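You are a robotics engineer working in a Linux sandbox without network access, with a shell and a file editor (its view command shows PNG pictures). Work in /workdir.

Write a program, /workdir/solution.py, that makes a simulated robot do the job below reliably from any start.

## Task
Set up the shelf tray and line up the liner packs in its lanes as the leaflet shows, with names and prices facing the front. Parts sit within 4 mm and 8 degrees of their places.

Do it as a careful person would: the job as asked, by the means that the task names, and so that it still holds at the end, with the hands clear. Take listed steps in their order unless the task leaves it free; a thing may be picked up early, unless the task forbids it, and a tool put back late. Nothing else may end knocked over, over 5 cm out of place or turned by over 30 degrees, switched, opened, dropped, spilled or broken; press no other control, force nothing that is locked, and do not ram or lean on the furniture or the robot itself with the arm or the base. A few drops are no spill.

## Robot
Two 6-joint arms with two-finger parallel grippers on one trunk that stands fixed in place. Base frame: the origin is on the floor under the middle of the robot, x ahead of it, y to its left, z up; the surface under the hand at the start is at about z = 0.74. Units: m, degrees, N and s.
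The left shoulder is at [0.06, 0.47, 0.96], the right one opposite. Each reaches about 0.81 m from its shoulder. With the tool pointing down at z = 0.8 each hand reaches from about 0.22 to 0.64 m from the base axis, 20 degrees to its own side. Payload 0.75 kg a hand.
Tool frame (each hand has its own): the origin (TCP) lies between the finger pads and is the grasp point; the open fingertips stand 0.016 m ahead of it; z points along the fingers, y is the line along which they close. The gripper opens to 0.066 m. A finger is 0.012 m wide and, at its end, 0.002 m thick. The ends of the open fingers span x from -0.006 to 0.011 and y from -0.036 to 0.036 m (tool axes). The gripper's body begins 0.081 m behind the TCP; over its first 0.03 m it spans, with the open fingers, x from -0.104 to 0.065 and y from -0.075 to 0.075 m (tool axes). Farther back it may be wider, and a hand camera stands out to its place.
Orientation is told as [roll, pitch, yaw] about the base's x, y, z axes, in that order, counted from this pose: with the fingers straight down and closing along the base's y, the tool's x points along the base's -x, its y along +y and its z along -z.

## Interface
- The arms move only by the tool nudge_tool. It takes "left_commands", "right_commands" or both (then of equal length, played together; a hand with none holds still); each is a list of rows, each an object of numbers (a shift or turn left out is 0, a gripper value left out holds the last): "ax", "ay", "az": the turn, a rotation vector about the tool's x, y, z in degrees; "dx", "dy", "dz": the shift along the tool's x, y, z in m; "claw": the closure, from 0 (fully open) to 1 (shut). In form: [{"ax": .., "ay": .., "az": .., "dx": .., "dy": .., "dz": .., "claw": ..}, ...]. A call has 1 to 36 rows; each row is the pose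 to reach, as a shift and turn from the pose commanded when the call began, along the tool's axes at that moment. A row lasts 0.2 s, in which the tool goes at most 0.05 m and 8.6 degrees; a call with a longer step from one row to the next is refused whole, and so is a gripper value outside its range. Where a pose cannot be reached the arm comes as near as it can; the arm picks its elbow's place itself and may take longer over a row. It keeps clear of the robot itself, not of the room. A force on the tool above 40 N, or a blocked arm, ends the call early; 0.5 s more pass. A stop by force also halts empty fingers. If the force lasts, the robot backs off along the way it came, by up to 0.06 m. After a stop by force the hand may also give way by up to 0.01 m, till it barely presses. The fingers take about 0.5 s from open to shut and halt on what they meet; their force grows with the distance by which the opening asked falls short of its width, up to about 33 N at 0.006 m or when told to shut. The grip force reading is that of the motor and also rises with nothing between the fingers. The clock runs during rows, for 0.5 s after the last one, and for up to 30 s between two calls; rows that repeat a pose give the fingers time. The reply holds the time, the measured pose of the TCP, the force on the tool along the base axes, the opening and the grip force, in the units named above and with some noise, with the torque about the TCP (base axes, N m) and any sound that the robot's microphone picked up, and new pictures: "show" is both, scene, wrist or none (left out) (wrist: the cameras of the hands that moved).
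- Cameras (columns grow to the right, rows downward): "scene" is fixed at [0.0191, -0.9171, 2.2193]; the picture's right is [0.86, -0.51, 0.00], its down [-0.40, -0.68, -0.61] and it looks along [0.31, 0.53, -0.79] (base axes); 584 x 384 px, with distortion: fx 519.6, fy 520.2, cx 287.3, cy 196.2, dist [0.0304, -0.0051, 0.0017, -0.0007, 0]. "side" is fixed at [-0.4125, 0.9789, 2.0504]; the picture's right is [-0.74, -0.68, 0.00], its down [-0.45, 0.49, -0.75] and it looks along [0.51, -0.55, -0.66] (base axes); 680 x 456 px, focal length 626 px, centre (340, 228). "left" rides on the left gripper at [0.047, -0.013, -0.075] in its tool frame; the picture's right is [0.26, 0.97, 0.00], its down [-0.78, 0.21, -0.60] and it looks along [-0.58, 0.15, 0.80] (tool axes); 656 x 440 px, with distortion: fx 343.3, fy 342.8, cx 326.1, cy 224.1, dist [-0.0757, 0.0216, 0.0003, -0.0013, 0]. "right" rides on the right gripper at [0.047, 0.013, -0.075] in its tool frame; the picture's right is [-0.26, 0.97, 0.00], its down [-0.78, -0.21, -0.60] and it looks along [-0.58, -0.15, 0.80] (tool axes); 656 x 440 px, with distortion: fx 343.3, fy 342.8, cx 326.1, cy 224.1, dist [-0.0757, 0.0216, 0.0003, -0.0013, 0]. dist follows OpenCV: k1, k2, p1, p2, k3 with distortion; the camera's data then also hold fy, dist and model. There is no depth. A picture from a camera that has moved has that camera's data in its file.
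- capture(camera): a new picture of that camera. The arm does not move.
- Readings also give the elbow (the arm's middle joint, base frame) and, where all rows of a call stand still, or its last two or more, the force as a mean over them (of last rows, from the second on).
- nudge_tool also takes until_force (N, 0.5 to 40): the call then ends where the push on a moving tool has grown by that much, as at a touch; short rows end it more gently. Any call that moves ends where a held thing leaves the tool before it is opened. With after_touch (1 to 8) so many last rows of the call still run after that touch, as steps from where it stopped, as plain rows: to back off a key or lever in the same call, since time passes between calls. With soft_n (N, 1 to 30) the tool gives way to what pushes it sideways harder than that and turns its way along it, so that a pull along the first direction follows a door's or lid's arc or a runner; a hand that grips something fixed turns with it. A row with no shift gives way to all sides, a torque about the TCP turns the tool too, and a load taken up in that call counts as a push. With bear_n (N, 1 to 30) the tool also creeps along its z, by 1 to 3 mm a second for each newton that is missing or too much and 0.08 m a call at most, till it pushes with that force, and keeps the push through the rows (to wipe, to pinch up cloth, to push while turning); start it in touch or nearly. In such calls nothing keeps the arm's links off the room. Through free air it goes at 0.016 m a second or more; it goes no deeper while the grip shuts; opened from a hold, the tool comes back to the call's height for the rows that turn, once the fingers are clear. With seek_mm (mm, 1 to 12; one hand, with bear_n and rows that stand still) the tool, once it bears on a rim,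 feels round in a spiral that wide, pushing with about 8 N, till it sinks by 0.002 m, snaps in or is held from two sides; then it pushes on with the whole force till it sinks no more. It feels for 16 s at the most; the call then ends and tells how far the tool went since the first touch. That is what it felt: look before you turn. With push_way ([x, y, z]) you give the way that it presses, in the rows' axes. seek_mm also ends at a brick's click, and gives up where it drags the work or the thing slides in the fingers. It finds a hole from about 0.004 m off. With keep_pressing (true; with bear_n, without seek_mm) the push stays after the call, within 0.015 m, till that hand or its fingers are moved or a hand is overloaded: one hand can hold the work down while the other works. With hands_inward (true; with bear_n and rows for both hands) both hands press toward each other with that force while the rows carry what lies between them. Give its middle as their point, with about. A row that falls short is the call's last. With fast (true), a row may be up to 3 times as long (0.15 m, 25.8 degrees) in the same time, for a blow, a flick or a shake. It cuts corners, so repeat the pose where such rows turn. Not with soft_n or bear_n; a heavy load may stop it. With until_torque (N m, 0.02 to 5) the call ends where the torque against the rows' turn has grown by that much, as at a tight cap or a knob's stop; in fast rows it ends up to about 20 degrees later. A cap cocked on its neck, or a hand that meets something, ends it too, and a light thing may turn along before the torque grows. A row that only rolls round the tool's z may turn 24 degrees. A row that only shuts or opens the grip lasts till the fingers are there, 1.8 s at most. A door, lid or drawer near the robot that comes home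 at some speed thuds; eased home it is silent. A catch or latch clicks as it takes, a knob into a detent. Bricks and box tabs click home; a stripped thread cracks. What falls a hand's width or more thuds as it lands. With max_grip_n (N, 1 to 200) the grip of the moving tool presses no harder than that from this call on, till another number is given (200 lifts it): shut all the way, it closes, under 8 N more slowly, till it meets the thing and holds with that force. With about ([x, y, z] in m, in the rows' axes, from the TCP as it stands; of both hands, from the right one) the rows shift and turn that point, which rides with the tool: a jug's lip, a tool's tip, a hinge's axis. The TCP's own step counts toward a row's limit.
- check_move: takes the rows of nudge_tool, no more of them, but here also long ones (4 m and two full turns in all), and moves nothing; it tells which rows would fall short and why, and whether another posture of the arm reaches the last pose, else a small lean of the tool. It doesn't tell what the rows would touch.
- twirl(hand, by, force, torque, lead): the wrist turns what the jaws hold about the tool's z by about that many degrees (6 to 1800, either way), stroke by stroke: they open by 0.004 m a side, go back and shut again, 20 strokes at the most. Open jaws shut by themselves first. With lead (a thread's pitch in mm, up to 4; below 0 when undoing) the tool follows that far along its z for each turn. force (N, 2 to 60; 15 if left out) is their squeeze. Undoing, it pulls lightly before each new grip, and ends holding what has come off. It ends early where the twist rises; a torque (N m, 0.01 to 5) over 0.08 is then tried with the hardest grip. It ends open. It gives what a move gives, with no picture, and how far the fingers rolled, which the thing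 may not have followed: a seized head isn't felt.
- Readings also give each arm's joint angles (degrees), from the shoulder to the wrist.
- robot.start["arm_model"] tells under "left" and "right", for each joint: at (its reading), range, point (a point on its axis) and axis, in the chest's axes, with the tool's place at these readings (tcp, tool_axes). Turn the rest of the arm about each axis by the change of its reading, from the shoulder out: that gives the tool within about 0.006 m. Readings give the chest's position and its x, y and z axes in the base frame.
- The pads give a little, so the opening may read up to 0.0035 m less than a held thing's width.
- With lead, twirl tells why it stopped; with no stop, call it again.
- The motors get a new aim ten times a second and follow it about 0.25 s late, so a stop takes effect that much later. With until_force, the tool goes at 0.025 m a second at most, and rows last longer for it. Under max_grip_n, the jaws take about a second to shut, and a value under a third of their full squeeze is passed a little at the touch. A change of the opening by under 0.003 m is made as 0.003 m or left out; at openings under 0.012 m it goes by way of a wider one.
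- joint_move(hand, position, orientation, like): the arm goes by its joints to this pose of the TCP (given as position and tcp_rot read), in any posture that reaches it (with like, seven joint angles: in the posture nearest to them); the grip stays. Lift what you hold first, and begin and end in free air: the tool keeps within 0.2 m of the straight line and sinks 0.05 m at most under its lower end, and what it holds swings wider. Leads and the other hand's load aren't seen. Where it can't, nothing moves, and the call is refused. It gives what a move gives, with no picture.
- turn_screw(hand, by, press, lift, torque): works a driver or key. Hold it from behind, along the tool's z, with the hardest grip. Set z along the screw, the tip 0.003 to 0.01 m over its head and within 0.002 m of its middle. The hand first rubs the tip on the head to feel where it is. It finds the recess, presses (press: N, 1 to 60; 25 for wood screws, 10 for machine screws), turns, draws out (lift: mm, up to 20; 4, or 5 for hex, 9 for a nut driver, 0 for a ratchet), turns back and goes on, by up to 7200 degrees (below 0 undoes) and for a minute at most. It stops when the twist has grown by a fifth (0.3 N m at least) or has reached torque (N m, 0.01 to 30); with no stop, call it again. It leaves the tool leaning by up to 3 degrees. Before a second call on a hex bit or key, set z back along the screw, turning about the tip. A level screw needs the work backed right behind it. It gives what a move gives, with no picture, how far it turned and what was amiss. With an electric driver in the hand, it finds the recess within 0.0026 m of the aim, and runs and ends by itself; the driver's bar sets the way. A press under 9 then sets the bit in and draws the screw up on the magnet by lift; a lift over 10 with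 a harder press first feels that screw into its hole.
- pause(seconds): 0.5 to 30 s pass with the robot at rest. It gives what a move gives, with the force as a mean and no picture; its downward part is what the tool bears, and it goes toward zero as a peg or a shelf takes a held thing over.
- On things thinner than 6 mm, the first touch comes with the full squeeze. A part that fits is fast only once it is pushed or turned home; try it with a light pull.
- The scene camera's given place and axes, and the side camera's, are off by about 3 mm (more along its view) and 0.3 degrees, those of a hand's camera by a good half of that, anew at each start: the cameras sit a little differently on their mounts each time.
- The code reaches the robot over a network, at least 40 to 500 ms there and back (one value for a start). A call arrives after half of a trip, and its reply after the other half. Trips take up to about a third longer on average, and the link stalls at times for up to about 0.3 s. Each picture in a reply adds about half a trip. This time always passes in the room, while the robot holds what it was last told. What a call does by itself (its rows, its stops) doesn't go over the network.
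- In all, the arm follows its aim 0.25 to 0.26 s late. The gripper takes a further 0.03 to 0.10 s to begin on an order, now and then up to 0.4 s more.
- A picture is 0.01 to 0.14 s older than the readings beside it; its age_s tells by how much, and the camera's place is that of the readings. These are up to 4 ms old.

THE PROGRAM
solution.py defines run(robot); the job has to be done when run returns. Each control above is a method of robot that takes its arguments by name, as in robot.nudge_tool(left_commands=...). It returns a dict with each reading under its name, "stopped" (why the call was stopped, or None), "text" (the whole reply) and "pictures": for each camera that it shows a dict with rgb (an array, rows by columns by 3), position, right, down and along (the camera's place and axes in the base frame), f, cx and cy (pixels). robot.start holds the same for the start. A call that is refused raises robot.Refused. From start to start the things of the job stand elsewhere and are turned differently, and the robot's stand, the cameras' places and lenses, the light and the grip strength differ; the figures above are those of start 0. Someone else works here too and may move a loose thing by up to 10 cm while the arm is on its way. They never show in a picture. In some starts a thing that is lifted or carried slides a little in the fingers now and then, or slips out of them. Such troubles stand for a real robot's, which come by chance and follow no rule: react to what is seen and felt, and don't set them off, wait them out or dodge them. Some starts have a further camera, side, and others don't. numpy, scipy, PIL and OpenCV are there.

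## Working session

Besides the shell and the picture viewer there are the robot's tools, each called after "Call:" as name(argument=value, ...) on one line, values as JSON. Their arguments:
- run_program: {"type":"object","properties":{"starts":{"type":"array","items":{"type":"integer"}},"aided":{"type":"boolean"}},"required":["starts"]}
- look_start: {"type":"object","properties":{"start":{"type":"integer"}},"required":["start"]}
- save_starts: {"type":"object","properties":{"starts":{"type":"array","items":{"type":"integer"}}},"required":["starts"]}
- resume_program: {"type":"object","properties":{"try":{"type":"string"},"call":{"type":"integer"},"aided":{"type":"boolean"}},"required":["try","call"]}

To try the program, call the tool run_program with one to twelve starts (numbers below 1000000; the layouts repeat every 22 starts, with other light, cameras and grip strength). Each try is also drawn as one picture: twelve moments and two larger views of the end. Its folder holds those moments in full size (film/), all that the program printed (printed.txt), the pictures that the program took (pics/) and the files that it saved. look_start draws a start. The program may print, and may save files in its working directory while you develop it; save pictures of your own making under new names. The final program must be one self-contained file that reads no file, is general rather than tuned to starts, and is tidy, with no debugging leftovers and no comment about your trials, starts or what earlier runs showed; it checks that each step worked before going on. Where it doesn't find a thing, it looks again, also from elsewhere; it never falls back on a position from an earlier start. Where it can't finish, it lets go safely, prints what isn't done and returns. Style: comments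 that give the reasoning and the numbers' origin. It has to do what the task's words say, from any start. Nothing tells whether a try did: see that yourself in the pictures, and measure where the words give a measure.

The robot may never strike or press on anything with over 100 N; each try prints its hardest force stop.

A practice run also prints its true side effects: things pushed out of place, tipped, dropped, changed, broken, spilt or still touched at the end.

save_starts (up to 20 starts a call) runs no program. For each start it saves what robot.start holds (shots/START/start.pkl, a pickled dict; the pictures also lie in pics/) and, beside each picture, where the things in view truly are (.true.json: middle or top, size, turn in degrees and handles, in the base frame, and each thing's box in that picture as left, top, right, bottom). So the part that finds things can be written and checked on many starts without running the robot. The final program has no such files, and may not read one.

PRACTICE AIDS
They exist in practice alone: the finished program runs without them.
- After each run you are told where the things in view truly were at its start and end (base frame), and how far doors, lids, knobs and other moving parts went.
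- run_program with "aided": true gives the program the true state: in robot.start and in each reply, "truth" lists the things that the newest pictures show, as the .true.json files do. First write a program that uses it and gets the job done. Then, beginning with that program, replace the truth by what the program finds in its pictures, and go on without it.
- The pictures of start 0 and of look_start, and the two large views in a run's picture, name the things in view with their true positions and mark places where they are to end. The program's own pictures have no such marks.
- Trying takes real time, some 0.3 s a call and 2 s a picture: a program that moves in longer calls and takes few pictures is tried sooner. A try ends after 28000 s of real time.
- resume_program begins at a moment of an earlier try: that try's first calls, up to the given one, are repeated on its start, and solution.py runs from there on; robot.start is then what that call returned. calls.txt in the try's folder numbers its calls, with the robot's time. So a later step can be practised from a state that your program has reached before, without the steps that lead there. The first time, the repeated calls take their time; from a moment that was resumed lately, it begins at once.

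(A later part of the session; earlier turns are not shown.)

View /workdir/v/a.png

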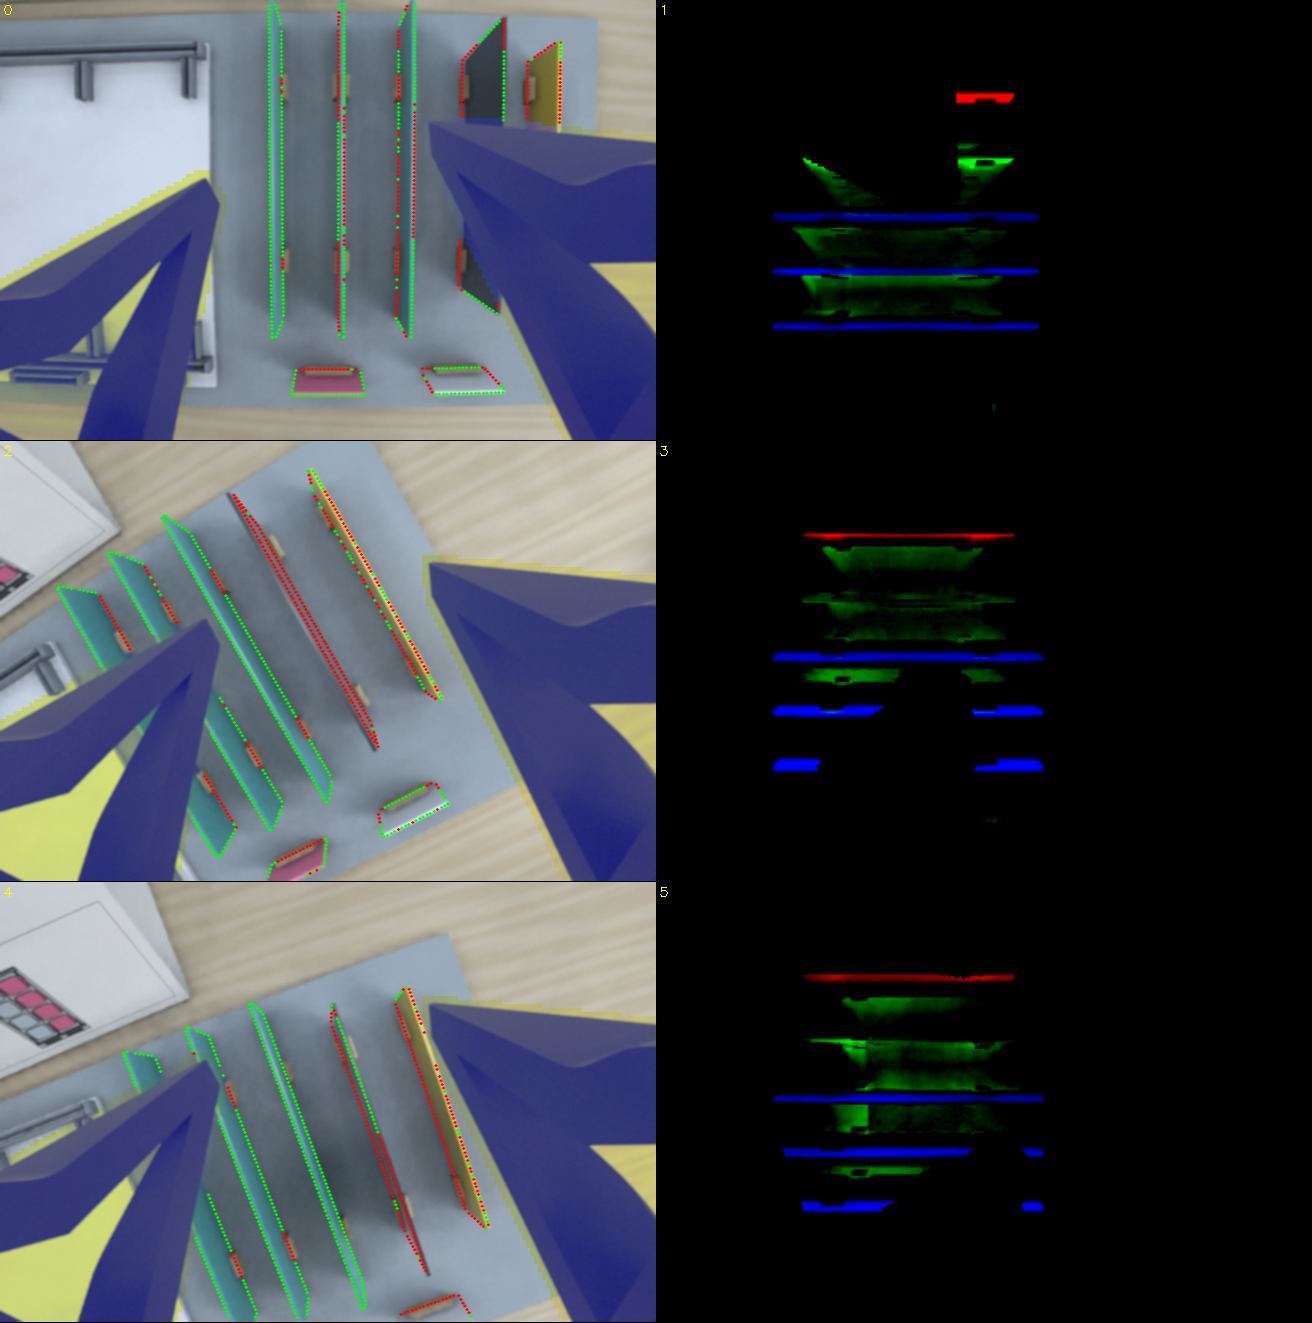

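```bash
cd /workdir && wc -l src/*.py && cat src/a_geo.py src/b_shape.py src/c_models.py
```

```text
   69 src/a_geo.py
  123 src/b_shape.py
  114 src/c_models.py
  277 src/d_fit.py
  122 src/e_find.py
  247 src/f_arm.py
  534 src/g_job.py
 1486 total
import copy
import itertools

import cv2
import numpy as np
from scipy.optimize import least_squares
from scipy.spatial import ConvexHull
from scipy.spatial.transform import Rotation

# ---------------------------------------------------------------- poses (4 x 4 matrices, m)

MM = 0.001
DEG = np.pi / 180
X, Y, Z = np.eye(3)
DOWN = np.diag([-1.0, 1.0, -1.0])       # the tool's axes at roll, pitch and yaw 0


def turn(axis, degrees):
    return cv2.Rodrigues(np.asarray(axis, float) * degrees * DEG)[0]


def rotvec(R):
    return Rotation.from_matrix(R).as_rotvec()


def pose(R=np.eye(3), t=(0, 0, 0)):
    T = np.eye(4)
    T[:3, :3], T[:3, 3] = R, t
    return T


def shift(x=0.0, y=0.0, z=0.0):
    return pose(t=(x, y, z))


def flat(x, y, z, yaw=0.0):
    return pose(turn(Z, yaw), (x, y, z))


def inv(T):
    return pose(T[:3, :3].T, -T[:3, :3].T @ T[:3, 3])


def apply(T, points):
    return np.asarray(points) @ T[:3, :3].T + T[:3, 3]


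def step(x):
    """The pose for a shift x[:3] and a turn x[3:] (m, rad)."""
    return pose(turn(x[3:], 1 / DEG), x[:3])


def difference(A, B):
    """Shift and turn from A to B, in A's axes."""
    D = inv(A) @ B
    return np.r_[D[:3, 3], rotvec(D[:3, :3])]


def yaw_of(T):
    return np.arctan2(T[1, 0], T[0, 0]) / DEG


def unit(v):
    return v / np.linalg.norm(v, axis=-1, keepdims=True)


def spread(shift_mm, turn_deg):
    """The covariance of a pose from its standard deviations, each one number or one per axis."""
    return np.diag(np.r_[np.ones(3) * shift_mm * MM, np.ones(3) * turn_deg * DEG] ** 2 + 1e-14)


# ---------------------------------------------------------------- shapes

# Colours as the hands' cameras show them. Only ratios are used, so light and colour cast drop out.
COLOURS = {
    "white": (185, 195, 205), "shade": (115, 122, 132), "rail": (68, 75, 85), "mat": (105, 115, 130),
    "rim": (105, 85, 55), "table": (150, 132, 100), "leaflet": (160, 160, 150), "robot": (28, 28, 30),
    "teal": (32, 70, 78), "yellow": (90, 78, 30), "rose": (120, 58, 82), "black": (33, 37, 45), "gloss": (85, 88, 100),
    "plain": (185, 197, 210), "film": (150, 150, 150),
}
COLOUR_NAMES = list(COLOURS)
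LOG_COLOURS = np.log(np.array(list(COLOURS.values()), float) + 10)


def contrast(own, behind):
    """The change of log colour across an outline; zero where it doesn't show reliably."""
    change = LOG_COLOURS[COLOUR_NAMES.index(behind)] - LOG_COLOURS[COLOUR_NAMES.index(own)]
    if own in ("rim", "shade") or "film" in (own, behind):      # side faces and packs: their look varies
        return 0 * change
    if own in ("rail", "gloss", "mat"):                         # lit bevels and edges are as grey as the mat
        return change * (behind in {"rail": ["white"], "gloss": ["black"], "mat": ["rim", "table"]}[own])
    if {own, behind} & {"teal", "yellow", "rose"}:              # glossy: light or dark by the angle, but of one hue
        change = change - change.mean()
    return change * (np.linalg.norm(change) > 0.3)


CONTRAST = np.array([[contrast(own, behind) for behind in COLOURS] for own in COLOURS])


def box(x, y, z):
    """Corners of a box from its ranges in mm."""
    return np.array(list(itertools.product(x, y, z)), float) * MM


class Shape:
    """Convex solids, each given by its corners and a colour name."""

    def __init__(self, solids, spacing=8 * MM):
        planes, edges = [], []
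        for k, (points, _) in enumerate(solids):
            hull = ConvexHull(points)
            planes.append(np.unique(np.round(hull.equations, 7) + 0.0, axis=0))
            for i, neighbours in enumerate(hull.neighbors):
                for corner, j in enumerate(neighbours):
                    n1, n2 = hull.equations[[i, j], :3]
                    if j > i and n1 @ n2 < 1 - 1e-8:
                        a, b = points[np.delete(hull.simplices[i], corner)]
                        edges.append((a, b, n1, n2, k))
        most = max(map(len, planes))
        self.planes = np.array([np.resize(p, (most, 4)) for p in planes], np.float32)
        self.low = np.array([p.min(0) for p, _ in solids], np.float32)
        self.high = np.array([p.max(0) for p, _ in solids], np.float32)
        self.colour = np.array([COLOUR_NAMES.index(c) for _, c in solids])
        self.a, self.b, self.n1, self.n2, self.solid = map(np.array, zip(*edges))
        self.corners = np.concatenate([p for p, _ in solids])
        self.samples = np.concatenate([np.linspace(a, b, int(np.linalg.norm(b - a) / spacing) + 2)
                                       for a, b in zip(self.a, self.b)])
        self.middle = (self.low.min(0) + self.high.max(0)) / 2
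        self.half = self.high.max(0) - self.middle

    def cast(self, origin, rays):
        """Distance along each ray to the first solid hit, and that solid's colour."""
        origin, rays = origin.astype(np.float32), rays.astype(np.float32) + 1e-12
        distance, colour = np.full(len(rays), np.inf), np.full(len(rays), -1)
        near, far = 0, np.inf
        for i in range(3):
            t0 = (self.low[:, i] - origin[i]) / rays[:, i, None]
            t1 = (self.high[:, i] - origin[i]) / rays[:, i, None]
            near, far = np.maximum(near, np.minimum(t0, t1)), np.minimum(far, np.maximum(t0, t1))
        r, k = np.nonzero(near <= far)
        slope = (self.planes[k, :, :3] @ rays[r, :, None])[..., 0] + 1e-12
        t = -(self.planes[..., :3] @ origin + self.planes[..., 3])[k] / slope
        enter = np.where(slope < 0, t, -np.inf).max(1, initial=-np.inf)
        hit = np.nonzero((enter < np.where(slope > 0, t, np.inf).min(1, initial=np.inf)) & (enter > 0))[0]
        hit = hit[np.argsort(-enter[hit])]
        distance[r[hit]], colour[r[hit]] = enter[hit], self.colour[k[hit]]
        return distance, colour

    def clearance(self, points, enough):
        """A lower bound on the points' distance from the shape (negative inside), up to enough."""
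        points = points[(np.abs(points - self.middle) < self.half + enough).all(1)]
        heights = points @ self.planes[..., :3].transpose(0, 2, 1) + self.planes[:, None, :, 3]
        return heights.max(2).min(initial=enough)


class Frame:
    """A pose T in its parent frame, with a shape if it is a thing."""

    def __init__(self, T, parent=None, shape=None):
        self.T, self.parent, self.shape = T, parent, shape

    def world(self):
        return self.T if self.parent is None else self.parent.world() @ self.T

    def within(self, other):
        return self is other or (self.parent is not None and self.parent.within(other))

    def put(self, T, parent=None):
        """Sets the pose in the base frame, and the frame that it rides with from here on."""
        self.T, self.parent = T if parent is None else inv(parent.world()) @ T, parent


def cast(things, origin, rays):
    """Distance along each ray to the first thing hit, and the colour there."""
    distance, colour = np.full(len(rays), np.inf), np.full(len(rays), -1)
    for thing in things:
        T = thing.world()
        d, c = thing.shape.cast(apply(inv(T), origin), rays @ T[:3, :3])
        nearer = d < distance
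        distance[nearer], colour[nearer] = d[nearer], c[nearer]
    return distance, colour


def clearance(movers, things, enough=0.02):
    """The least distance between two groups of things, up to enough."""
    for thing in things:
        to_thing = inv(thing.world())
        for mover in movers:
            T, a, b = to_thing @ mover.world(), mover.shape, thing.shape
            if (np.abs(apply(T, a.middle) - b.middle) < b.half + np.abs(T[:3, :3]) @ a.half + enough).all():
                enough = min(b.clearance(apply(T, a.samples), enough), a.clearance(apply(inv(T), b.corners), enough))
    return enough


# ---------------------------------------------------------------- the kit (mm, measured in close-up pictures)

MAT_TOP = 0.748                 # m; the mat is 8 mm thick and lies on the table
FLOOR, RAIL_TOP = 5.5, 17.6     # above the tray's underside
BACK_X, FENCE_X, TICKET_X = 137.9, -122.0, -136.8       # the cross slots, from the tray's middle
LANE = 88.4                     # from divider to divider
PACK_X = (97.0, 37.8, -21.4, -80.6)                     # four packs spread evenly over a lane, as drawn
KINDS = {                       # length, thickness, height, colour
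    "back plate": (192, 3, 70, "black"), "divider": (245, 3, 42, "teal"), "fence": (192, 3, 38, "yellow"),
    "plain ticket": (56, 3, 36, "plain"), "rose ticket": (56, 3, 36, "rose"),
    "plain pack": (73, 51, 59, "film"), "rose pack": (73, 51, 59, "film"),
}


def part_shape(length, thickness, height, colour):
    x, y = np.array([-0.5, 0.5]) * length, np.array([-0.5, 0.5]) * thickness
    top = [(box(x * 1.001, y * 1.01, (height, height + 0.1)), "gloss")] if colour == "black" else []
    return Shape([(box(x, y, (0, height)), colour)] + top)


SHAPES = {kind: part_shape(*sizes) for kind, sizes in KINDS.items()}


class Part(Frame):
    """A plate, ticket or pack. Origin: the middle of its underside; x runs along it; any print faces -y."""

    def __init__(self, kind, T):
        super().__init__(T, None, SHAPES[kind])
        self.kind, self.is_pack = kind, kind.endswith("pack")
        self.length, self.thickness, self.height = np.array(KINDS[kind][:3]) * MM


def tray_shape():
    def rail(x, y, bevel, bevel_height):
        inner = [(a + bevel, b - bevel) for a, b in (sorted(x), sorted(y))]
        return np.r_[box(x, y, (FLOOR, RAIL_TOP - bevel_height)), box(*inner, (RAIL_TOP,))], "rail"

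    def slot_floor(x, y):
        return box(x, y, (FLOOR, FLOOR + 0.5)), "rail"

    solids = [(box((-145.7, 145.3), (-102, 102), (FLOOR - 0.1, FLOOR)), "white"),
              (box((-145.68, 145.28), (-101.98, 101.98), (0, FLOOR - 0.2)), "shade")]
    for x, y, half in ((BACK_X, 0, 97.5), (FENCE_X, 0, 97.5), (TICKET_X, LANE / 2, 29.3), (TICKET_X, -LANE / 2, 29.3)):
        solids.append(slot_floor((x - 4, x + (10 if y else 4)), (y - half, y + half)))
        for s in (-1, 1):
            solids.append(rail((x + 2 * s, x + 5.85 * s), (y - half, y + half), 1.6, 2.5))
            solids.append(rail((x - 5.9, x + 5.9), (y + half * s, y + (half + 3.85) * s), 1.6, 2.5))
    for y, x in itertools.product((-LANE, 0, LANE), ((-116, -84.7), (100.5, 132))):
        solids.append(slot_floor(x, (y - 2, y + 2)))
        solids += [rail(x, (y + 1.8 * s, y + 4.75 * s), 1.3, 3.2) for s in (-1, 1)]
    return Shape(solids)


def mat_shape():
    """The mat, the table round it and the leaflet that leans behind it; origin in the middle of its top."""
    return Shape([(box((-169.7, 169.7), (-430, 430), (-0.1, 0)), "mat"),
                  (box((-169.68, 169.68), (-429.98, 429.98), (-8, -0.2)), "rim"),
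                  (box((169.7, 182), (-430, 430), (-8, -7)), "shade"),
                  (box((-340, 300), (-900, 600), (-40, -8)), "table"),
                  (np.r_[box((178, 183), (-205, 205), (-8,)), box((258, 263), (-205, 205), (265,))], "leaflet")], 1.0)


PRINTS = {                      # the film, the light wave, the dark wave and lettering
    "plain pack": ((205, 220, 235), (125, 170, 215), (25, 75, 150)),
    "rose pack": ((230, 100, 150), (232, 175, 205), (125, 25, 65)),
}


def pack_print(kind, blur, pitch):
    """Points on a pack's domed top and their colours: the name, a line of text and two waves at the front."""
    x, y = np.meshgrid(np.arange(-36, 36.1, 0.5), np.arange(-28, 28.1, 0.5))
    film, light, dark = np.array(PRINTS[kind], float)
    rgb = np.ones(x.shape + (3,)) * film
    rgb[(np.abs(x) < 18.4) & (np.abs(y - 8.8) < 2.5)] += 0.47 * (dark - film)
    rgb[(np.abs(x) < 25.1) & (np.abs(y + 0.8) < 1.9)] += 0.4 * (dark - film)
    rgb[y < -13.3 - 1.8 * np.cos((x + 7.2) * 2 * np.pi / 23.7)] = light
    rgb[y < -18.4 + 1.8 * np.cos((x + 2.5) * 2 * np.pi / 23.7)] = dark
    rgb = cv2.GaussianBlur(rgb, (0, 0), 2 * blur)
    n = round(2 * pitch)
    x, y, rgb = (a[12:97:n, 12:133:n] for a in (x, y, rgb))     # 6 mm clear of the rounded edges
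    return np.dstack([x, y, 62.2 - 3.0 * (x / 36) ** 2 - 3.7 * (y / 25) ** 2]) * MM, rgb


def tint(kind, rgb):
    """How strongly pixels have the hue of a pack's print, whatever the light: blue over red, or red over green."""
    more, less = (2, 0) if kind == "plain pack" else (0, 1)
    return np.log((rgb[..., more] + 10) / (rgb[..., less] + 10))


# ---------------------------------------------------------------- the hand (mm, tool axes)

def finger_shapes(side):
    """The wedge of a finger and its knuckle, from the pad's place (side: +1 or -1 along y)."""
    wedge = np.r_[box((-1.55, 8.4), (0, 1.8), (16,)),
                  np.array([(-20.75, 5.2, -38), (15.4, 5.2, -38), (19.1, 25.4, -38), (-10, 25.4, -38)]) * MM]
    knuckle = [box((6, 25), (4, 28), (-64, -45)), np.r_[wedge[4:], box((-28, 16), (7, 32), (-81,))]]
    return [Shape([(p * (1, side, 1), "robot") for p in solids], spacing)
            for solids, spacing in (([wedge], 2 * MM), (knuckle, 8 * MM))]


FINGERS = {side: finger_shapes(side) for side in (-1, 1)}
TIP = np.array([3.4, 0, 16]) * MM       # between the ends of the fingers
OPEN = 0.066
# The body as the robot's description bounds it, the camera beside it, and the wrist behind both.
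BODY = Shape([(box((-104, 65), (-75, 75), (-125, -81)), "robot"), (box((48, 68), (-35, 35), (-81, -76)), "robot"),
              (box((-50, 60), (-45, 45), (-230, -125)), "robot")], 12 * MM)
LINK = Shape([(box((-20, 320), (-45, 45), (-45, 45)), "robot")], 20 * MM)       # upper arm or forearm


def camera_mount(side):
    """The described place of a hand's camera (side: +1 left, -1 right)."""
    return pose(turn(Z, 165.15 * side) @ turn(Y, 36.62) @ turn(Z, -90), np.array([47.2, -12.45 * side, -75.45]) * MM)
```

```bash
cd /workdir && cat src/d_fit.py src/e_find.py
```

```text
# ---------------------------------------------------------------- fitting shapes to pictures

def camera_pose(picture):
    axes = np.array([picture["right"], picture["down"], picture["along"]], float).T
    return pose(Rotation.from_matrix(axes).as_matrix(), picture["position"])


class View:
    """A picture with its lens and the frame of its camera."""

    def __init__(self, picture, frame=None):
        self.frame = frame or Frame(camera_pose(picture))
        self.f = np.array([picture["f"], picture.get("fy", picture["f"])], float)
        self.centre = np.array([picture["cx"], picture["cy"]], float)
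        self.dist = np.array(picture.get("dist", np.zeros(5)), float)
        self.rgb = cv2.GaussianBlur(np.asarray(picture["rgb"], np.float32), (0, 0), 0.7)
        self.free = np.ones(self.rgb.shape[:2], bool)

    def eye(self):
        return self.frame.world()[:3, 3]

    def pixels(self, local):
        depth = np.maximum(local[..., 2], 1e-3)
        x, y = local[..., 0] / depth, local[..., 1] / depth
        k1, k2, p1, p2, k3 = self.dist
        r2 = np.minimum(x * x + y * y, 2)       # the lens polynomial only holds inside the picture
        radial = 1 + r2 * (k1 + r2 * (k2 + r2 * k3))
        u = x * radial + 2 * p1 * x * y + p2 * (r2 + 2 * x * x)
        v = y * radial + 2 * p2 * x * y + p1 * (r2 + 2 * y * y)
        return np.stack([u, v], -1) * self.f + self.centre

    def project(self, points):
        return self.pixels(apply(inv(self.frame.world()), points))

    def rays(self, uv):
        K = np.array([[self.f[0], 0, self.centre[0]], [0, self.f[1], self.centre[1]], [0, 0, 1]])
        xy = cv2.undistortPoints(np.asarray(uv, float).reshape(-1, 1, 2), K, self.dist).reshape(-1, 2)
        return np.c_[xy, np.ones(len(xy))] @ self.frame.world()[:3, :3].T

    def shows(self, uv, margin=3):
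        h, w = self.free.shape
        u, v = uv[..., 0], uv[..., 1]
        inside = (u > margin) & (u < w - 1 - margin) & (v > margin) & (v < h - 1 - margin)
        return inside & self.free[np.clip(v, 0, h - 1).astype(int), np.clip(u, 0, w - 1).astype(int)]

    def sees(self, points, things):
        """Which of the points are in the picture and not behind one of the things."""
        return self.shows(self.project(points)) & (cast(things, self.eye(), points - self.eye())[0] > 0.99)

    def colours(self, things, pitch):
        """The colour that the things give to every pitch-th pixel, or -1."""
        h, w = self.free.shape
        grid = np.stack(np.meshgrid(np.arange(pitch // 2, w, pitch), np.arange(pitch // 2, h, pitch)), -1)
        return cast(things, self.eye(), self.rays(grid))[1].reshape(grid.shape[:2])

    def hide(self, things, margin=6):
        """Leaves the pixels of these things out of all measurements."""
        hit = (self.colours(things, 4) >= 0).astype(np.uint8)
        hit = cv2.resize(hit, self.free.shape[::-1], interpolation=cv2.INTER_NEAREST)
        self.free &= cv2.dilate(hit, np.ones((2 * margin + 1,) * 2)) == 0


def sample(image, uv):
    uv = uv.astype(np.float32)
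    return cv2.remap(image, uv[..., 0], uv[..., 1], cv2.INTER_LINEAR, borderMode=cv2.BORDER_REPLICATE)


def evolve(score, first, later, rounds):
    """A random search for the best of six standard normal numbers; score(candidates, round) rates many at once."""
    random = np.random.default_rng(0)
    candidates = random.normal(size=(first, 6))
    candidates[0] = 0
    for k in range(rounds):
        best = candidates[np.argsort(0.5 * (candidates ** 2).sum(1) - score(candidates, k))[:30]]
        # New candidates lie round the best ones, scattered as these differ among themselves.
        a, b, c = (best[random.integers(n, size=later)] for n in (15, 30, 30))
        candidates = np.r_[best, a + 0.5 * (b - c) + random.normal(size=a.shape) * 0.1 * 0.78 ** k]
    return best[0]


class Outline:
    """Points on the visible outlines of some things, with the change of colour expected across them."""

    def __init__(self, view, things, scene):
        self.view, self.things = view, things
        found = [self.silhouette(i) for i in range(len(things))]
        self.thing, self.local, along, outward, own = (np.concatenate(column) for column in zip(*found))
        if not len(own):
            return
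        points = self.points()
        uv = view.project(points)
        tangent = view.project(points + 1e-4 * along) - uv
        normal = unit(tangent[:, ::-1] * (1, -1) + 1e-12)
        normal *= np.sign(((view.project(points + 1e-4 * outward) - uv) * normal).sum(1))[:, None]
        depth = apply(inv(view.frame.world()), points)[:, 2]
        # One ray just inside the outline tells that it is visible, two outside what lies behind it.
        rays = view.rays(np.concatenate([uv + k * normal for k in (-0.3, 1.0, 2.5)]))
        distance, colour = (a.reshape(3, -1) for a in cast(scene, view.eye(), rays))
        keep = ((colour[0] == own) & (np.abs(distance[0] - depth) < 0.01 + 0.03 * depth) & (colour[1] >= 0)
                & (colour[1] == colour[2]) & (distance[1] > depth - 0.006) & CONTRAST[own, colour[1]].any(1))
        self.thing, self.local, self.normal = self.thing[keep], self.local[keep], normal[keep]
        self.contrast = CONTRAST[own, colour[1]][keep]

    def silhouette(self, i, spacing=4):
        shape, T = self.things[i].shape, self.things[i].world()
        to_camera = inv(self.view.frame.world()) @ T
        sight = inv(to_camera)[:3, 3] - shape.a
        edges = np.nonzero(((sight * shape.n1).sum(1) > 0) != ((sight * shape.n2).sum(1) > 0))[0]
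        run = shape.b - shape.a
        counts = (np.linalg.norm(run[edges], axis=1) / (0.7 * MM)).astype(int) + 1
        e, n = np.repeat(edges, counts), np.repeat(counts, counts)
        along = (np.arange(len(e)) - np.repeat(np.cumsum(counts) - counts, counts) + 0.5) / n
        local = shape.a[e] + along[:, None] * run[e]
        seen = apply(to_camera, local)
        uv = self.view.pixels(seen)
        length = np.linalg.norm(self.view.pixels(apply(to_camera, local + run[e] / n[:, None])) - uv, axis=1)
        length = np.minimum(length, spacing) * (self.view.shows(uv) & (seen[:, 2] > 0.02))
        pick = np.nonzero(np.diff(np.cumsum(length) // spacing, prepend=0))[0]
        e = e[pick]
        return (np.full(len(e), i), local[pick], unit(run[e]) @ T[:3, :3].T,
                (shape.n1[e] + shape.n2[e]) @ T[:3, :3].T, shape.colour[shape.solid[e]])

    def points(self):
        T = np.array([thing.world() for thing in self.things])[self.thing]
        return np.einsum("nij,nj->ni", T[:, :3, :3], self.local) + T[:, :3, 3]

    def linearise(self, frame):
        """The points' pixels, and their change (n, 2, 6) with a small step of a frame."""
        points, T = self.points(), frame.world()
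        uv = self.view.project(points)
        by_shift = np.stack([(self.view.project(points + 1e-6 * e) - uv) / 1e-6 for e in np.eye(3)], -1)
        by_turn = np.cross((points - T[:3, 3])[:, None], by_shift)
        sign = -1 if self.view.frame.within(frame) and not self.things[0].within(frame) else 1
        return uv, sign * np.concatenate([by_shift @ T[:3, :3], by_turn @ T[:3, :3]], -1)

    def measure(self, reach):
        """Finds the edge that goes with each point, up to reach pixels off, and how clear it is (0 to 1)."""
        uv = self.view.project(self.points())
        offsets = np.arange(-reach - 1, reach + 1.01, 0.5)
        line = uv[:, None] + offsets[:, None] * self.normal[:, None]
        rgb, way = sample(self.view.rgb, line), unit(self.contrast)[:, None]
        # The ratio of colours picks the edge in any light; their difference places it without bias.
        ratio = (np.log((rgb[:, 4:] + 10) / (rgb[:, :-4] + 10)) * way).sum(2) * self.view.shows(line[:, 2:-2], 1)
        slope = ((rgb[:, 4:] - rgb[:, :-4]) / (rgb[:, -1:] + 10) * way).sum(2)
        offsets, rows = offsets[2:-2], np.arange(len(uv))
        j = (ratio * np.exp(-0.5 * (offsets / reach) ** 2)).argmax(1)
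        for _ in range(2):
            j = np.clip(j, 1, len(offsets) - 2)
            j = j - 1 + np.argmax([slope[rows, j + k] for k in (-1, 0, 1)], 0)
        peak = (j > 0) & (j < len(offsets) - 1)
        j = np.clip(j, 1, len(offsets) - 2)
        a, b, c = (slope[rows, j + k] for k in (-1, 0, 1))
        offset = offsets[j] + 0.5 * np.clip(0.5 * (a - c) / np.minimum(a - 2 * b + c, -1e-8), -1, 1)
        self.edge = uv + offset[:, None] * self.normal
        strength = ratio[rows, j] / np.linalg.norm(self.contrast, axis=1)
        self.clarity = np.clip(4 * strength, 0, 1) * peak * (ratio[rows, j] > 0.05)

    def misfit(self):
        return ((self.view.project(self.points()) - self.edge) * self.normal).sum(1)


class Fit:
    """Moves a frame, within its prior covariance, so that the things' outlines lie on the picture's edges.

    The frame is that of the things or of the camera. It is put back unless the fit is good: share is the part
    of the outline that lies on an edge, count the number of such points.
    """

    def __init__(self, view, things, scene, frame, prior, least=0.6):
        self.view, self.frame, self.start = view, frame, frame.T
        self.root, self.covariance = np.linalg.cholesky(prior), prior
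        self.share = self.count = 0
        for reach in (None, 5, 3.5, 2.5, 2):
            if reach in (None, 5, 2.5):
                self.outline = Outline(view, things, scene)
            if len(self.outline.thing) < 12:
                break
            self.refine(reach) if reach else self.search()
        else:
            on_edge = (np.abs(self.outline.misfit()) < 1.2) & (self.outline.clarity > 0.3)
            self.share, self.count = on_edge.mean(), on_edge.sum()
        self.moved = difference(self.start, frame.T)
        self.good = self.share >= least and self.count >= 20
        if not self.good:
            frame.T = self.start

    def search(self):
        """Scores random poses from the whole prior, on ever sharper pictures."""
        uv, J = self.outline.linearise(self.frame)
        k = np.unique(np.linspace(0, len(uv) - 1, 250).astype(int))
        uv, J, contrast, normal = uv[k], J[k] @ self.root, self.outline.contrast[k], self.outline.normal[k]
        way = contrast / (contrast ** 2).sum(1)[:, None]
        weights = np.c_[way * normal[:, :1], way * normal[:, 1:]].astype(np.float32)
        scatter = np.sqrt(6 * np.mean(J ** 2))
        logs, (h, w) = np.log(self.view.rgb + 10), self.view.free.shape

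        def score(candidates, k):
            blur = max(min(scatter / 4, 6) * 0.78 ** k, 1.3)
            image = cv2.GaussianBlur(logs, (0, 0), blur)
            gradient = np.dstack([cv2.Sobel(image, -1, 1, 0), cv2.Sobel(image, -1, 0, 1)]) * self.view.free[..., None]
            gradient[[0, -1]] = gradient[:, [0, -1]] = 0
            u = np.clip(uv[:, 0] + candidates @ J[:, 0].T + 0.5, 0, w - 1).astype(int)
            v = np.clip(uv[:, 1] + candidates @ J[:, 1].T + 0.5, 0, h - 1).astype(int)
            # Sobel's gain is 8; a blurred edge of the expected contrast has the slope 0.4 / blur.
            match = np.einsum("pnc,nc->pn", gradient[v, u], weights) * (blur / 3.2)
            return np.clip(match, -0.15, 0.6).sum(1)

        if scatter > 1.5:
            self.frame.T = self.start @ step(self.root @ evolve(score, 3000 if scatter > 10 else 800, 600, 8))

    def refine(self, reach):
        outline = self.outline
        outline.measure(reach)
        for _ in range(4):
            uv, J = outline.linearise(self.frame)
            J, r = np.einsum("ni,nik->nk", outline.normal, J) @ self.root, ((uv - outline.edge) * outline.normal).sum(1)
            # Neighbouring points err alike, so each counts as if it were half the reach off.
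            w = outline.clarity / (1 + (r / (0.3 * reach)) ** 2) ** 2 / (0.5 * reach) ** 2
            left = np.linalg.inv(np.eye(6) + J.T @ (J * w[:, None]))
            slope = np.linalg.solve(self.root, difference(self.start, self.frame.T)) + J.T @ (w * r)
            self.frame.T = self.frame.T @ step(-self.root @ left @ slope)
        self.covariance = self.root @ left @ self.root.T


def fit_print(view, pack, scene, prior, least_seen=0.6):
    """Moves a pack so that the print on its top matches the picture. Returns the correlation, or 0 if poor."""
    root, start, others = np.linalg.cholesky(prior), pack.world(), [t for t in scene if t is not pack]
    to_camera = inv(view.frame.world()) @ start
    pixels_per_mm = view.f[0] * MM / np.linalg.norm(apply(to_camera, pack.height * Z))

    def matcher(blur, pitch, at, channel, waves_only=False):
        points, rgb = (a.reshape(-1, 3) for a in pack_print(pack.kind, blur, pitch))
        seen = view.sees(apply(start @ step(root @ at), points), others)
        if seen.mean() < least_seen and not waves_only:
            return None
        points, expected = points[seen], channel(rgb[seen])
        image = channel(cv2.GaussianBlur(view.rgb, (0, 0), 0.8 * blur * pixels_per_mm))
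        # Light falls unevenly on the dome: plain slopes are taken out of both picture and print.
        across = points[:, 1:2] == np.unique(points[:, 1]) if waves_only else np.c_[np.ones(len(points)), points[:, 1]]
        slopes = np.linalg.qr(np.c_[across, points[:, 0]])[0]
        expected = unit(expected - slopes @ (slopes.T @ expected))

        def compare(candidates):
            x = candidates @ root.T
            moved = points @ Rotation.from_rotvec(x[:, 3:]).as_matrix().transpose(0, 2, 1) + x[:, None, :3]
            values = sample(image, view.pixels(apply(to_camera, moved))).astype(float)
            return unit(values - values @ slopes @ slopes.T + 1e-9), expected
        return compare

    # Hue tells the print from other edges; green, which is sharper, then places it.
    by_hue = matcher(2.0, 3.0, np.zeros(6), lambda rgb: tint(pack.kind, rgb))
    if not by_hue:
        return 0
    found = evolve(lambda candidates, _: 200 * np.dot(*by_hue(candidates)), 800, 200, 8)
    by_green = matcher(1.2, 1.5, found, lambda rgb: rgb[..., 1])
    if not by_green:
        return 0

    def residuals(candidates):
        values, expected = by_green(candidates)
        return np.c_[30 * (values - expected * (values @ expected)[:, None]), 0.25 * candidates]

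    def slopes(z):
        return (residuals(z + 0.03 * np.eye(6)) - residuals(z - 0.03 * np.eye(6))).T / 0.06

    # The loss discounts highlights on the film.
    found = least_squares(lambda z: residuals(z[None])[0], found, slopes, loss="soft_l1", f_scale=0.3, max_nfev=15).x
    # A straight coloured edge can match the stripes of the print, but not what varies along them.
    by_waves = matcher(1.2, 1.5, found, lambda rgb: tint(pack.kind, rgb), waves_only=True)
    hue, green, waves = (np.dot(*compare(found[None]))[0] for compare in (by_hue, by_green, by_waves))
    match = (hue + green) / 2
    if match < 0.62 or waves < 0.35:
        return 0
    pack.put(start @ step(root @ found), pack.parent)
    return match


# ---------------------------------------------------------------- finding things without a guess

def ground(centre, half, pitch, z):
    """A level grid of points; columns run along x and rows along y."""
    x, y = np.meshgrid(*(c + np.arange(-h, h, pitch) for c, h in zip(centre, half)))
    return np.dstack([x, y, np.full(x.shape, z)])


def sweep(image, template, grid, yaws, least):
    """Places in a picture from above where a template matches, best first: (correlation, pose on the mat)."""
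    size, found = int(np.hypot(*image.shape)), []
    grain = np.random.default_rng(0).normal(0, 0.25 * template.std(), (size, size))    # faint patterns mustn't match
    for yaw in yaws:
        M = cv2.getRotationMatrix2D((image.shape[1] / 2, image.shape[0] / 2), float(yaw), 1)
        M[:, 2] += (size - np.array(image.shape[::-1])) / 2
        turned = cv2.warpAffine(image, M, (size, size), borderValue=float(np.median(image))) + grain
        match = cv2.matchTemplate(turned.astype(np.float32), template.astype(np.float32), cv2.TM_CCOEFF_NORMED)
        for v, u in zip(*np.nonzero((match > least) & (match == cv2.dilate(match, np.ones((9, 9)))))):
            column, row = cv2.invertAffineTransform(M) @ np.r_[(u, v) + (np.array(template.shape[::-1]) - 1) / 2, 1]
            x, y, _ = grid[0, 0] + column * (grid[0, 1] - grid[0, 0]) + row * (grid[1, 0] - grid[0, 0])
            found.append((match[v, u], flat(x, y, MAT_TOP, yaw)))
    return sorted(found, key=lambda f: -f[0])


def find_tray(view, tray, scene):
    """Looks for the empty tray and moves it there. It faces the robot, so 30 degrees either way will do."""
    pitch = 4 * MM
    model = ground((0, 0), (0.162, 0.118), pitch / 2, 0)
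    colour = tray.shape.cast(5 * Z, model.reshape(-1, 3) - 5 * Z)[1].reshape(model.shape[:2])
    template = LOG_COLOURS[np.where(colour < 0, COLOUR_NAMES.index("mat"), colour), 2]
    template = cv2.resize(cv2.GaussianBlur(template, (0, 0), 1.5), None, fx=0.5, fy=0.5, interpolation=cv2.INTER_AREA)
    grid = ground((0.55, 0), (0.4, 0.6), pitch, MAT_TOP + FLOOR * MM)
    image = np.log(sample(view.rgb[..., 2], view.project(grid)) + 10)
    for _, tray.T in sweep(image, template, grid, range(-30, 31, 3), 0.45)[:12]:
        if Fit(view, [tray], scene, tray, spread((6, 6, 0.1), (0.01, 0.01, 2))).good:
            return True
    return False


ON_MAT = spread((3, 3, 0.3), (0.1, 0.1, 4))


def find_packs(view, scene):
    """Packs whose top is seen steeply enough that it can't be taken for the front, which has the same print."""
    z = MAT_TOP + 60 * MM
    radius = min(view.eye()[2] - z, 0.25)
    grid = ground(view.eye(), (radius + 0.04,) * 2, 1.5 * MM, z)
    uv, candidates, packs = view.project(grid), [], []
    for kind in PRINTS:
        image = tint(kind, sample(view.rgb, uv)) * view.shows(uv)
        template = tint(kind, pack_print(kind, 1.3, 1.5)[1])
        for match, T in sweep(image, template, grid, np.arange(0, 360, 7.5), 0.6)[:30]:
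            candidates.append((match, Part(kind, T @ shift(y=1 * MM))))     # the print's middle is 1 mm ahead
    for _, pack in sorted(candidates, key=lambda c: -c[0]):
        top = apply(pack.T, box((-20, 0, 20), (-15, 0, 15), (60,)))
        known = np.mean(cast(packs, view.eye(), top - view.eye())[1] >= 0) > 0.6
        rosy = np.median(tint("rose pack", sample(view.rgb, view.project(top)[None]))) > 0.3
        if (not known and rosy == (pack.kind == "rose pack") and np.linalg.norm((pack.T[:3, 3] - view.eye())[:2]) < radius
                and fit_print(view, pack, scene, ON_MAT, least_seen=0.9)):
            packs.append(pack)
    return packs


def turn_to_print(view, ticket):
    """Whether the face in view shows a price, dark between blank margins; if so, makes that face the ticket's -y."""
    sight = unit(apply(inv(ticket.T), view.eye()))
    face = np.sign(sight[1]) * 1.5
    price, margins = (np.mean(sample(view.rgb[..., 1], view.project(apply(ticket.T, box(x, (face,), range(14, 21))))[None]))
                      for x in (range(-10, 11), (-22, -20, -18, 18, 20, 22)))
    if abs(sight[1]) < 0.25 or price > 0.85 * margins:
        return False
    ticket.T = ticket.T @ flat(0, 0, 0, 180 * (face > 0))
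    return True


def likeness(view, scene):
    """For each colour of the plates, a picture that is high where pixels differ from the mat in that direction."""
    logs = np.log(view.rgb + 10)
    on_mat = view.colours(scene, 8) == COLOUR_NAMES.index("mat")
    red, green, blue = np.moveaxis(logs - np.median(logs[4::8, 4::8][on_mat | (on_mat.sum() < 20)], 0), 2, 0)
    coloured = 1.5 * np.maximum(np.hypot(red - green, blue - green) - 0.12, 0)
    # Wood is yellower than the mat by 0.3 and redder by 0.2, which mustn't count.
    return {"teal": np.maximum(green - red, 0), "yellow": np.maximum(green - blue, 0.3),
            "rose": np.maximum(red - green, 0.2), "black": np.maximum(-green - coloured, 0), "plain": green - coloured}


def find_plates(view, scene, kinds):
    """Upright plates and tickets: a thin strip of ground above which all is in their colour, from foot to top."""
    plates, images = [], likeness(view, scene)
    grid = ground(view.eye(), (0.3, 0.3), 2 * MM, MAT_TOP)
    for kind in sorted(kinds, key=lambda kind: KINDS[kind][3] == "black"):      # teal in shade can pass for black
        length, _, height, colour = KINDS[kind]
        image = cv2.dilate(images[colour].astype(np.float32), np.ones((3, 3)))
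        pixels = [view.project(grid + z * MM * Z) for z in (12, 0.7 * height, height)]      # stands hide 10 mm
        seen = np.all([view.shows(uv) for uv in pixels], 0)
        foot = np.min([sample(image, uv) for uv in pixels], 0)
        strips = cv2.morphologyEx(foot, cv2.MORPH_TOPHAT, np.ones((11, 11))) * seen
        for level in (0.3, 0.15):
            count, pieces = cv2.connectedComponents((strips > level).astype(np.uint8))
            for k in np.nonzero(np.bincount(pieces.ravel(), minlength=count)[1:] > 0.4 * length)[0] + 1:
                plate = fit_strip(view, kind, grid[pieces == k][:, :2], scene + plates)
                if plate and (not kind.endswith("ticket") or turn_to_print(view, plate)):
                    plates.append(plate)
    return plates


def fit_strip(view, kind, points, scene):
    """The plate that stands on a strip of ground, if its outline is there in the picture."""
    length = KINDS[kind][0]
    along = np.linalg.eigh(np.cov(points.T))[1][:, 1]
    offsets = (points - points.mean(0)) @ np.array([along, along[::-1] * (-1, 1)]).T
    seen, width = np.ptp(offsets, axis=0) / MM
    middle = points.mean(0) + along * (offsets[:, 0].min() + offsets[:, 0].max()) / 2
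    plate = Part(kind, flat(*middle, MAT_TOP, np.arctan2(*along[::-1]) / DEG))
    known = [thing for thing in scene if isinstance(thing, Part)]
    if not (0.65 * length < seen < length + 25 and width < 22) or clearance([plate], known) < 5 * MM:
        return None
    prior = spread((3 + abs(length - seen) / 2, 2 + width / 4, 0.2), (1, 0.1, 400 / seen))
    fit = Fit(view, [plate], scene + [plate], plate, prior, least=0.75)
    return plate if fit.good and fit.covariance[0, 0] < (2 * MM) ** 2 and clearance([plate], known) > 5 * MM else None
```

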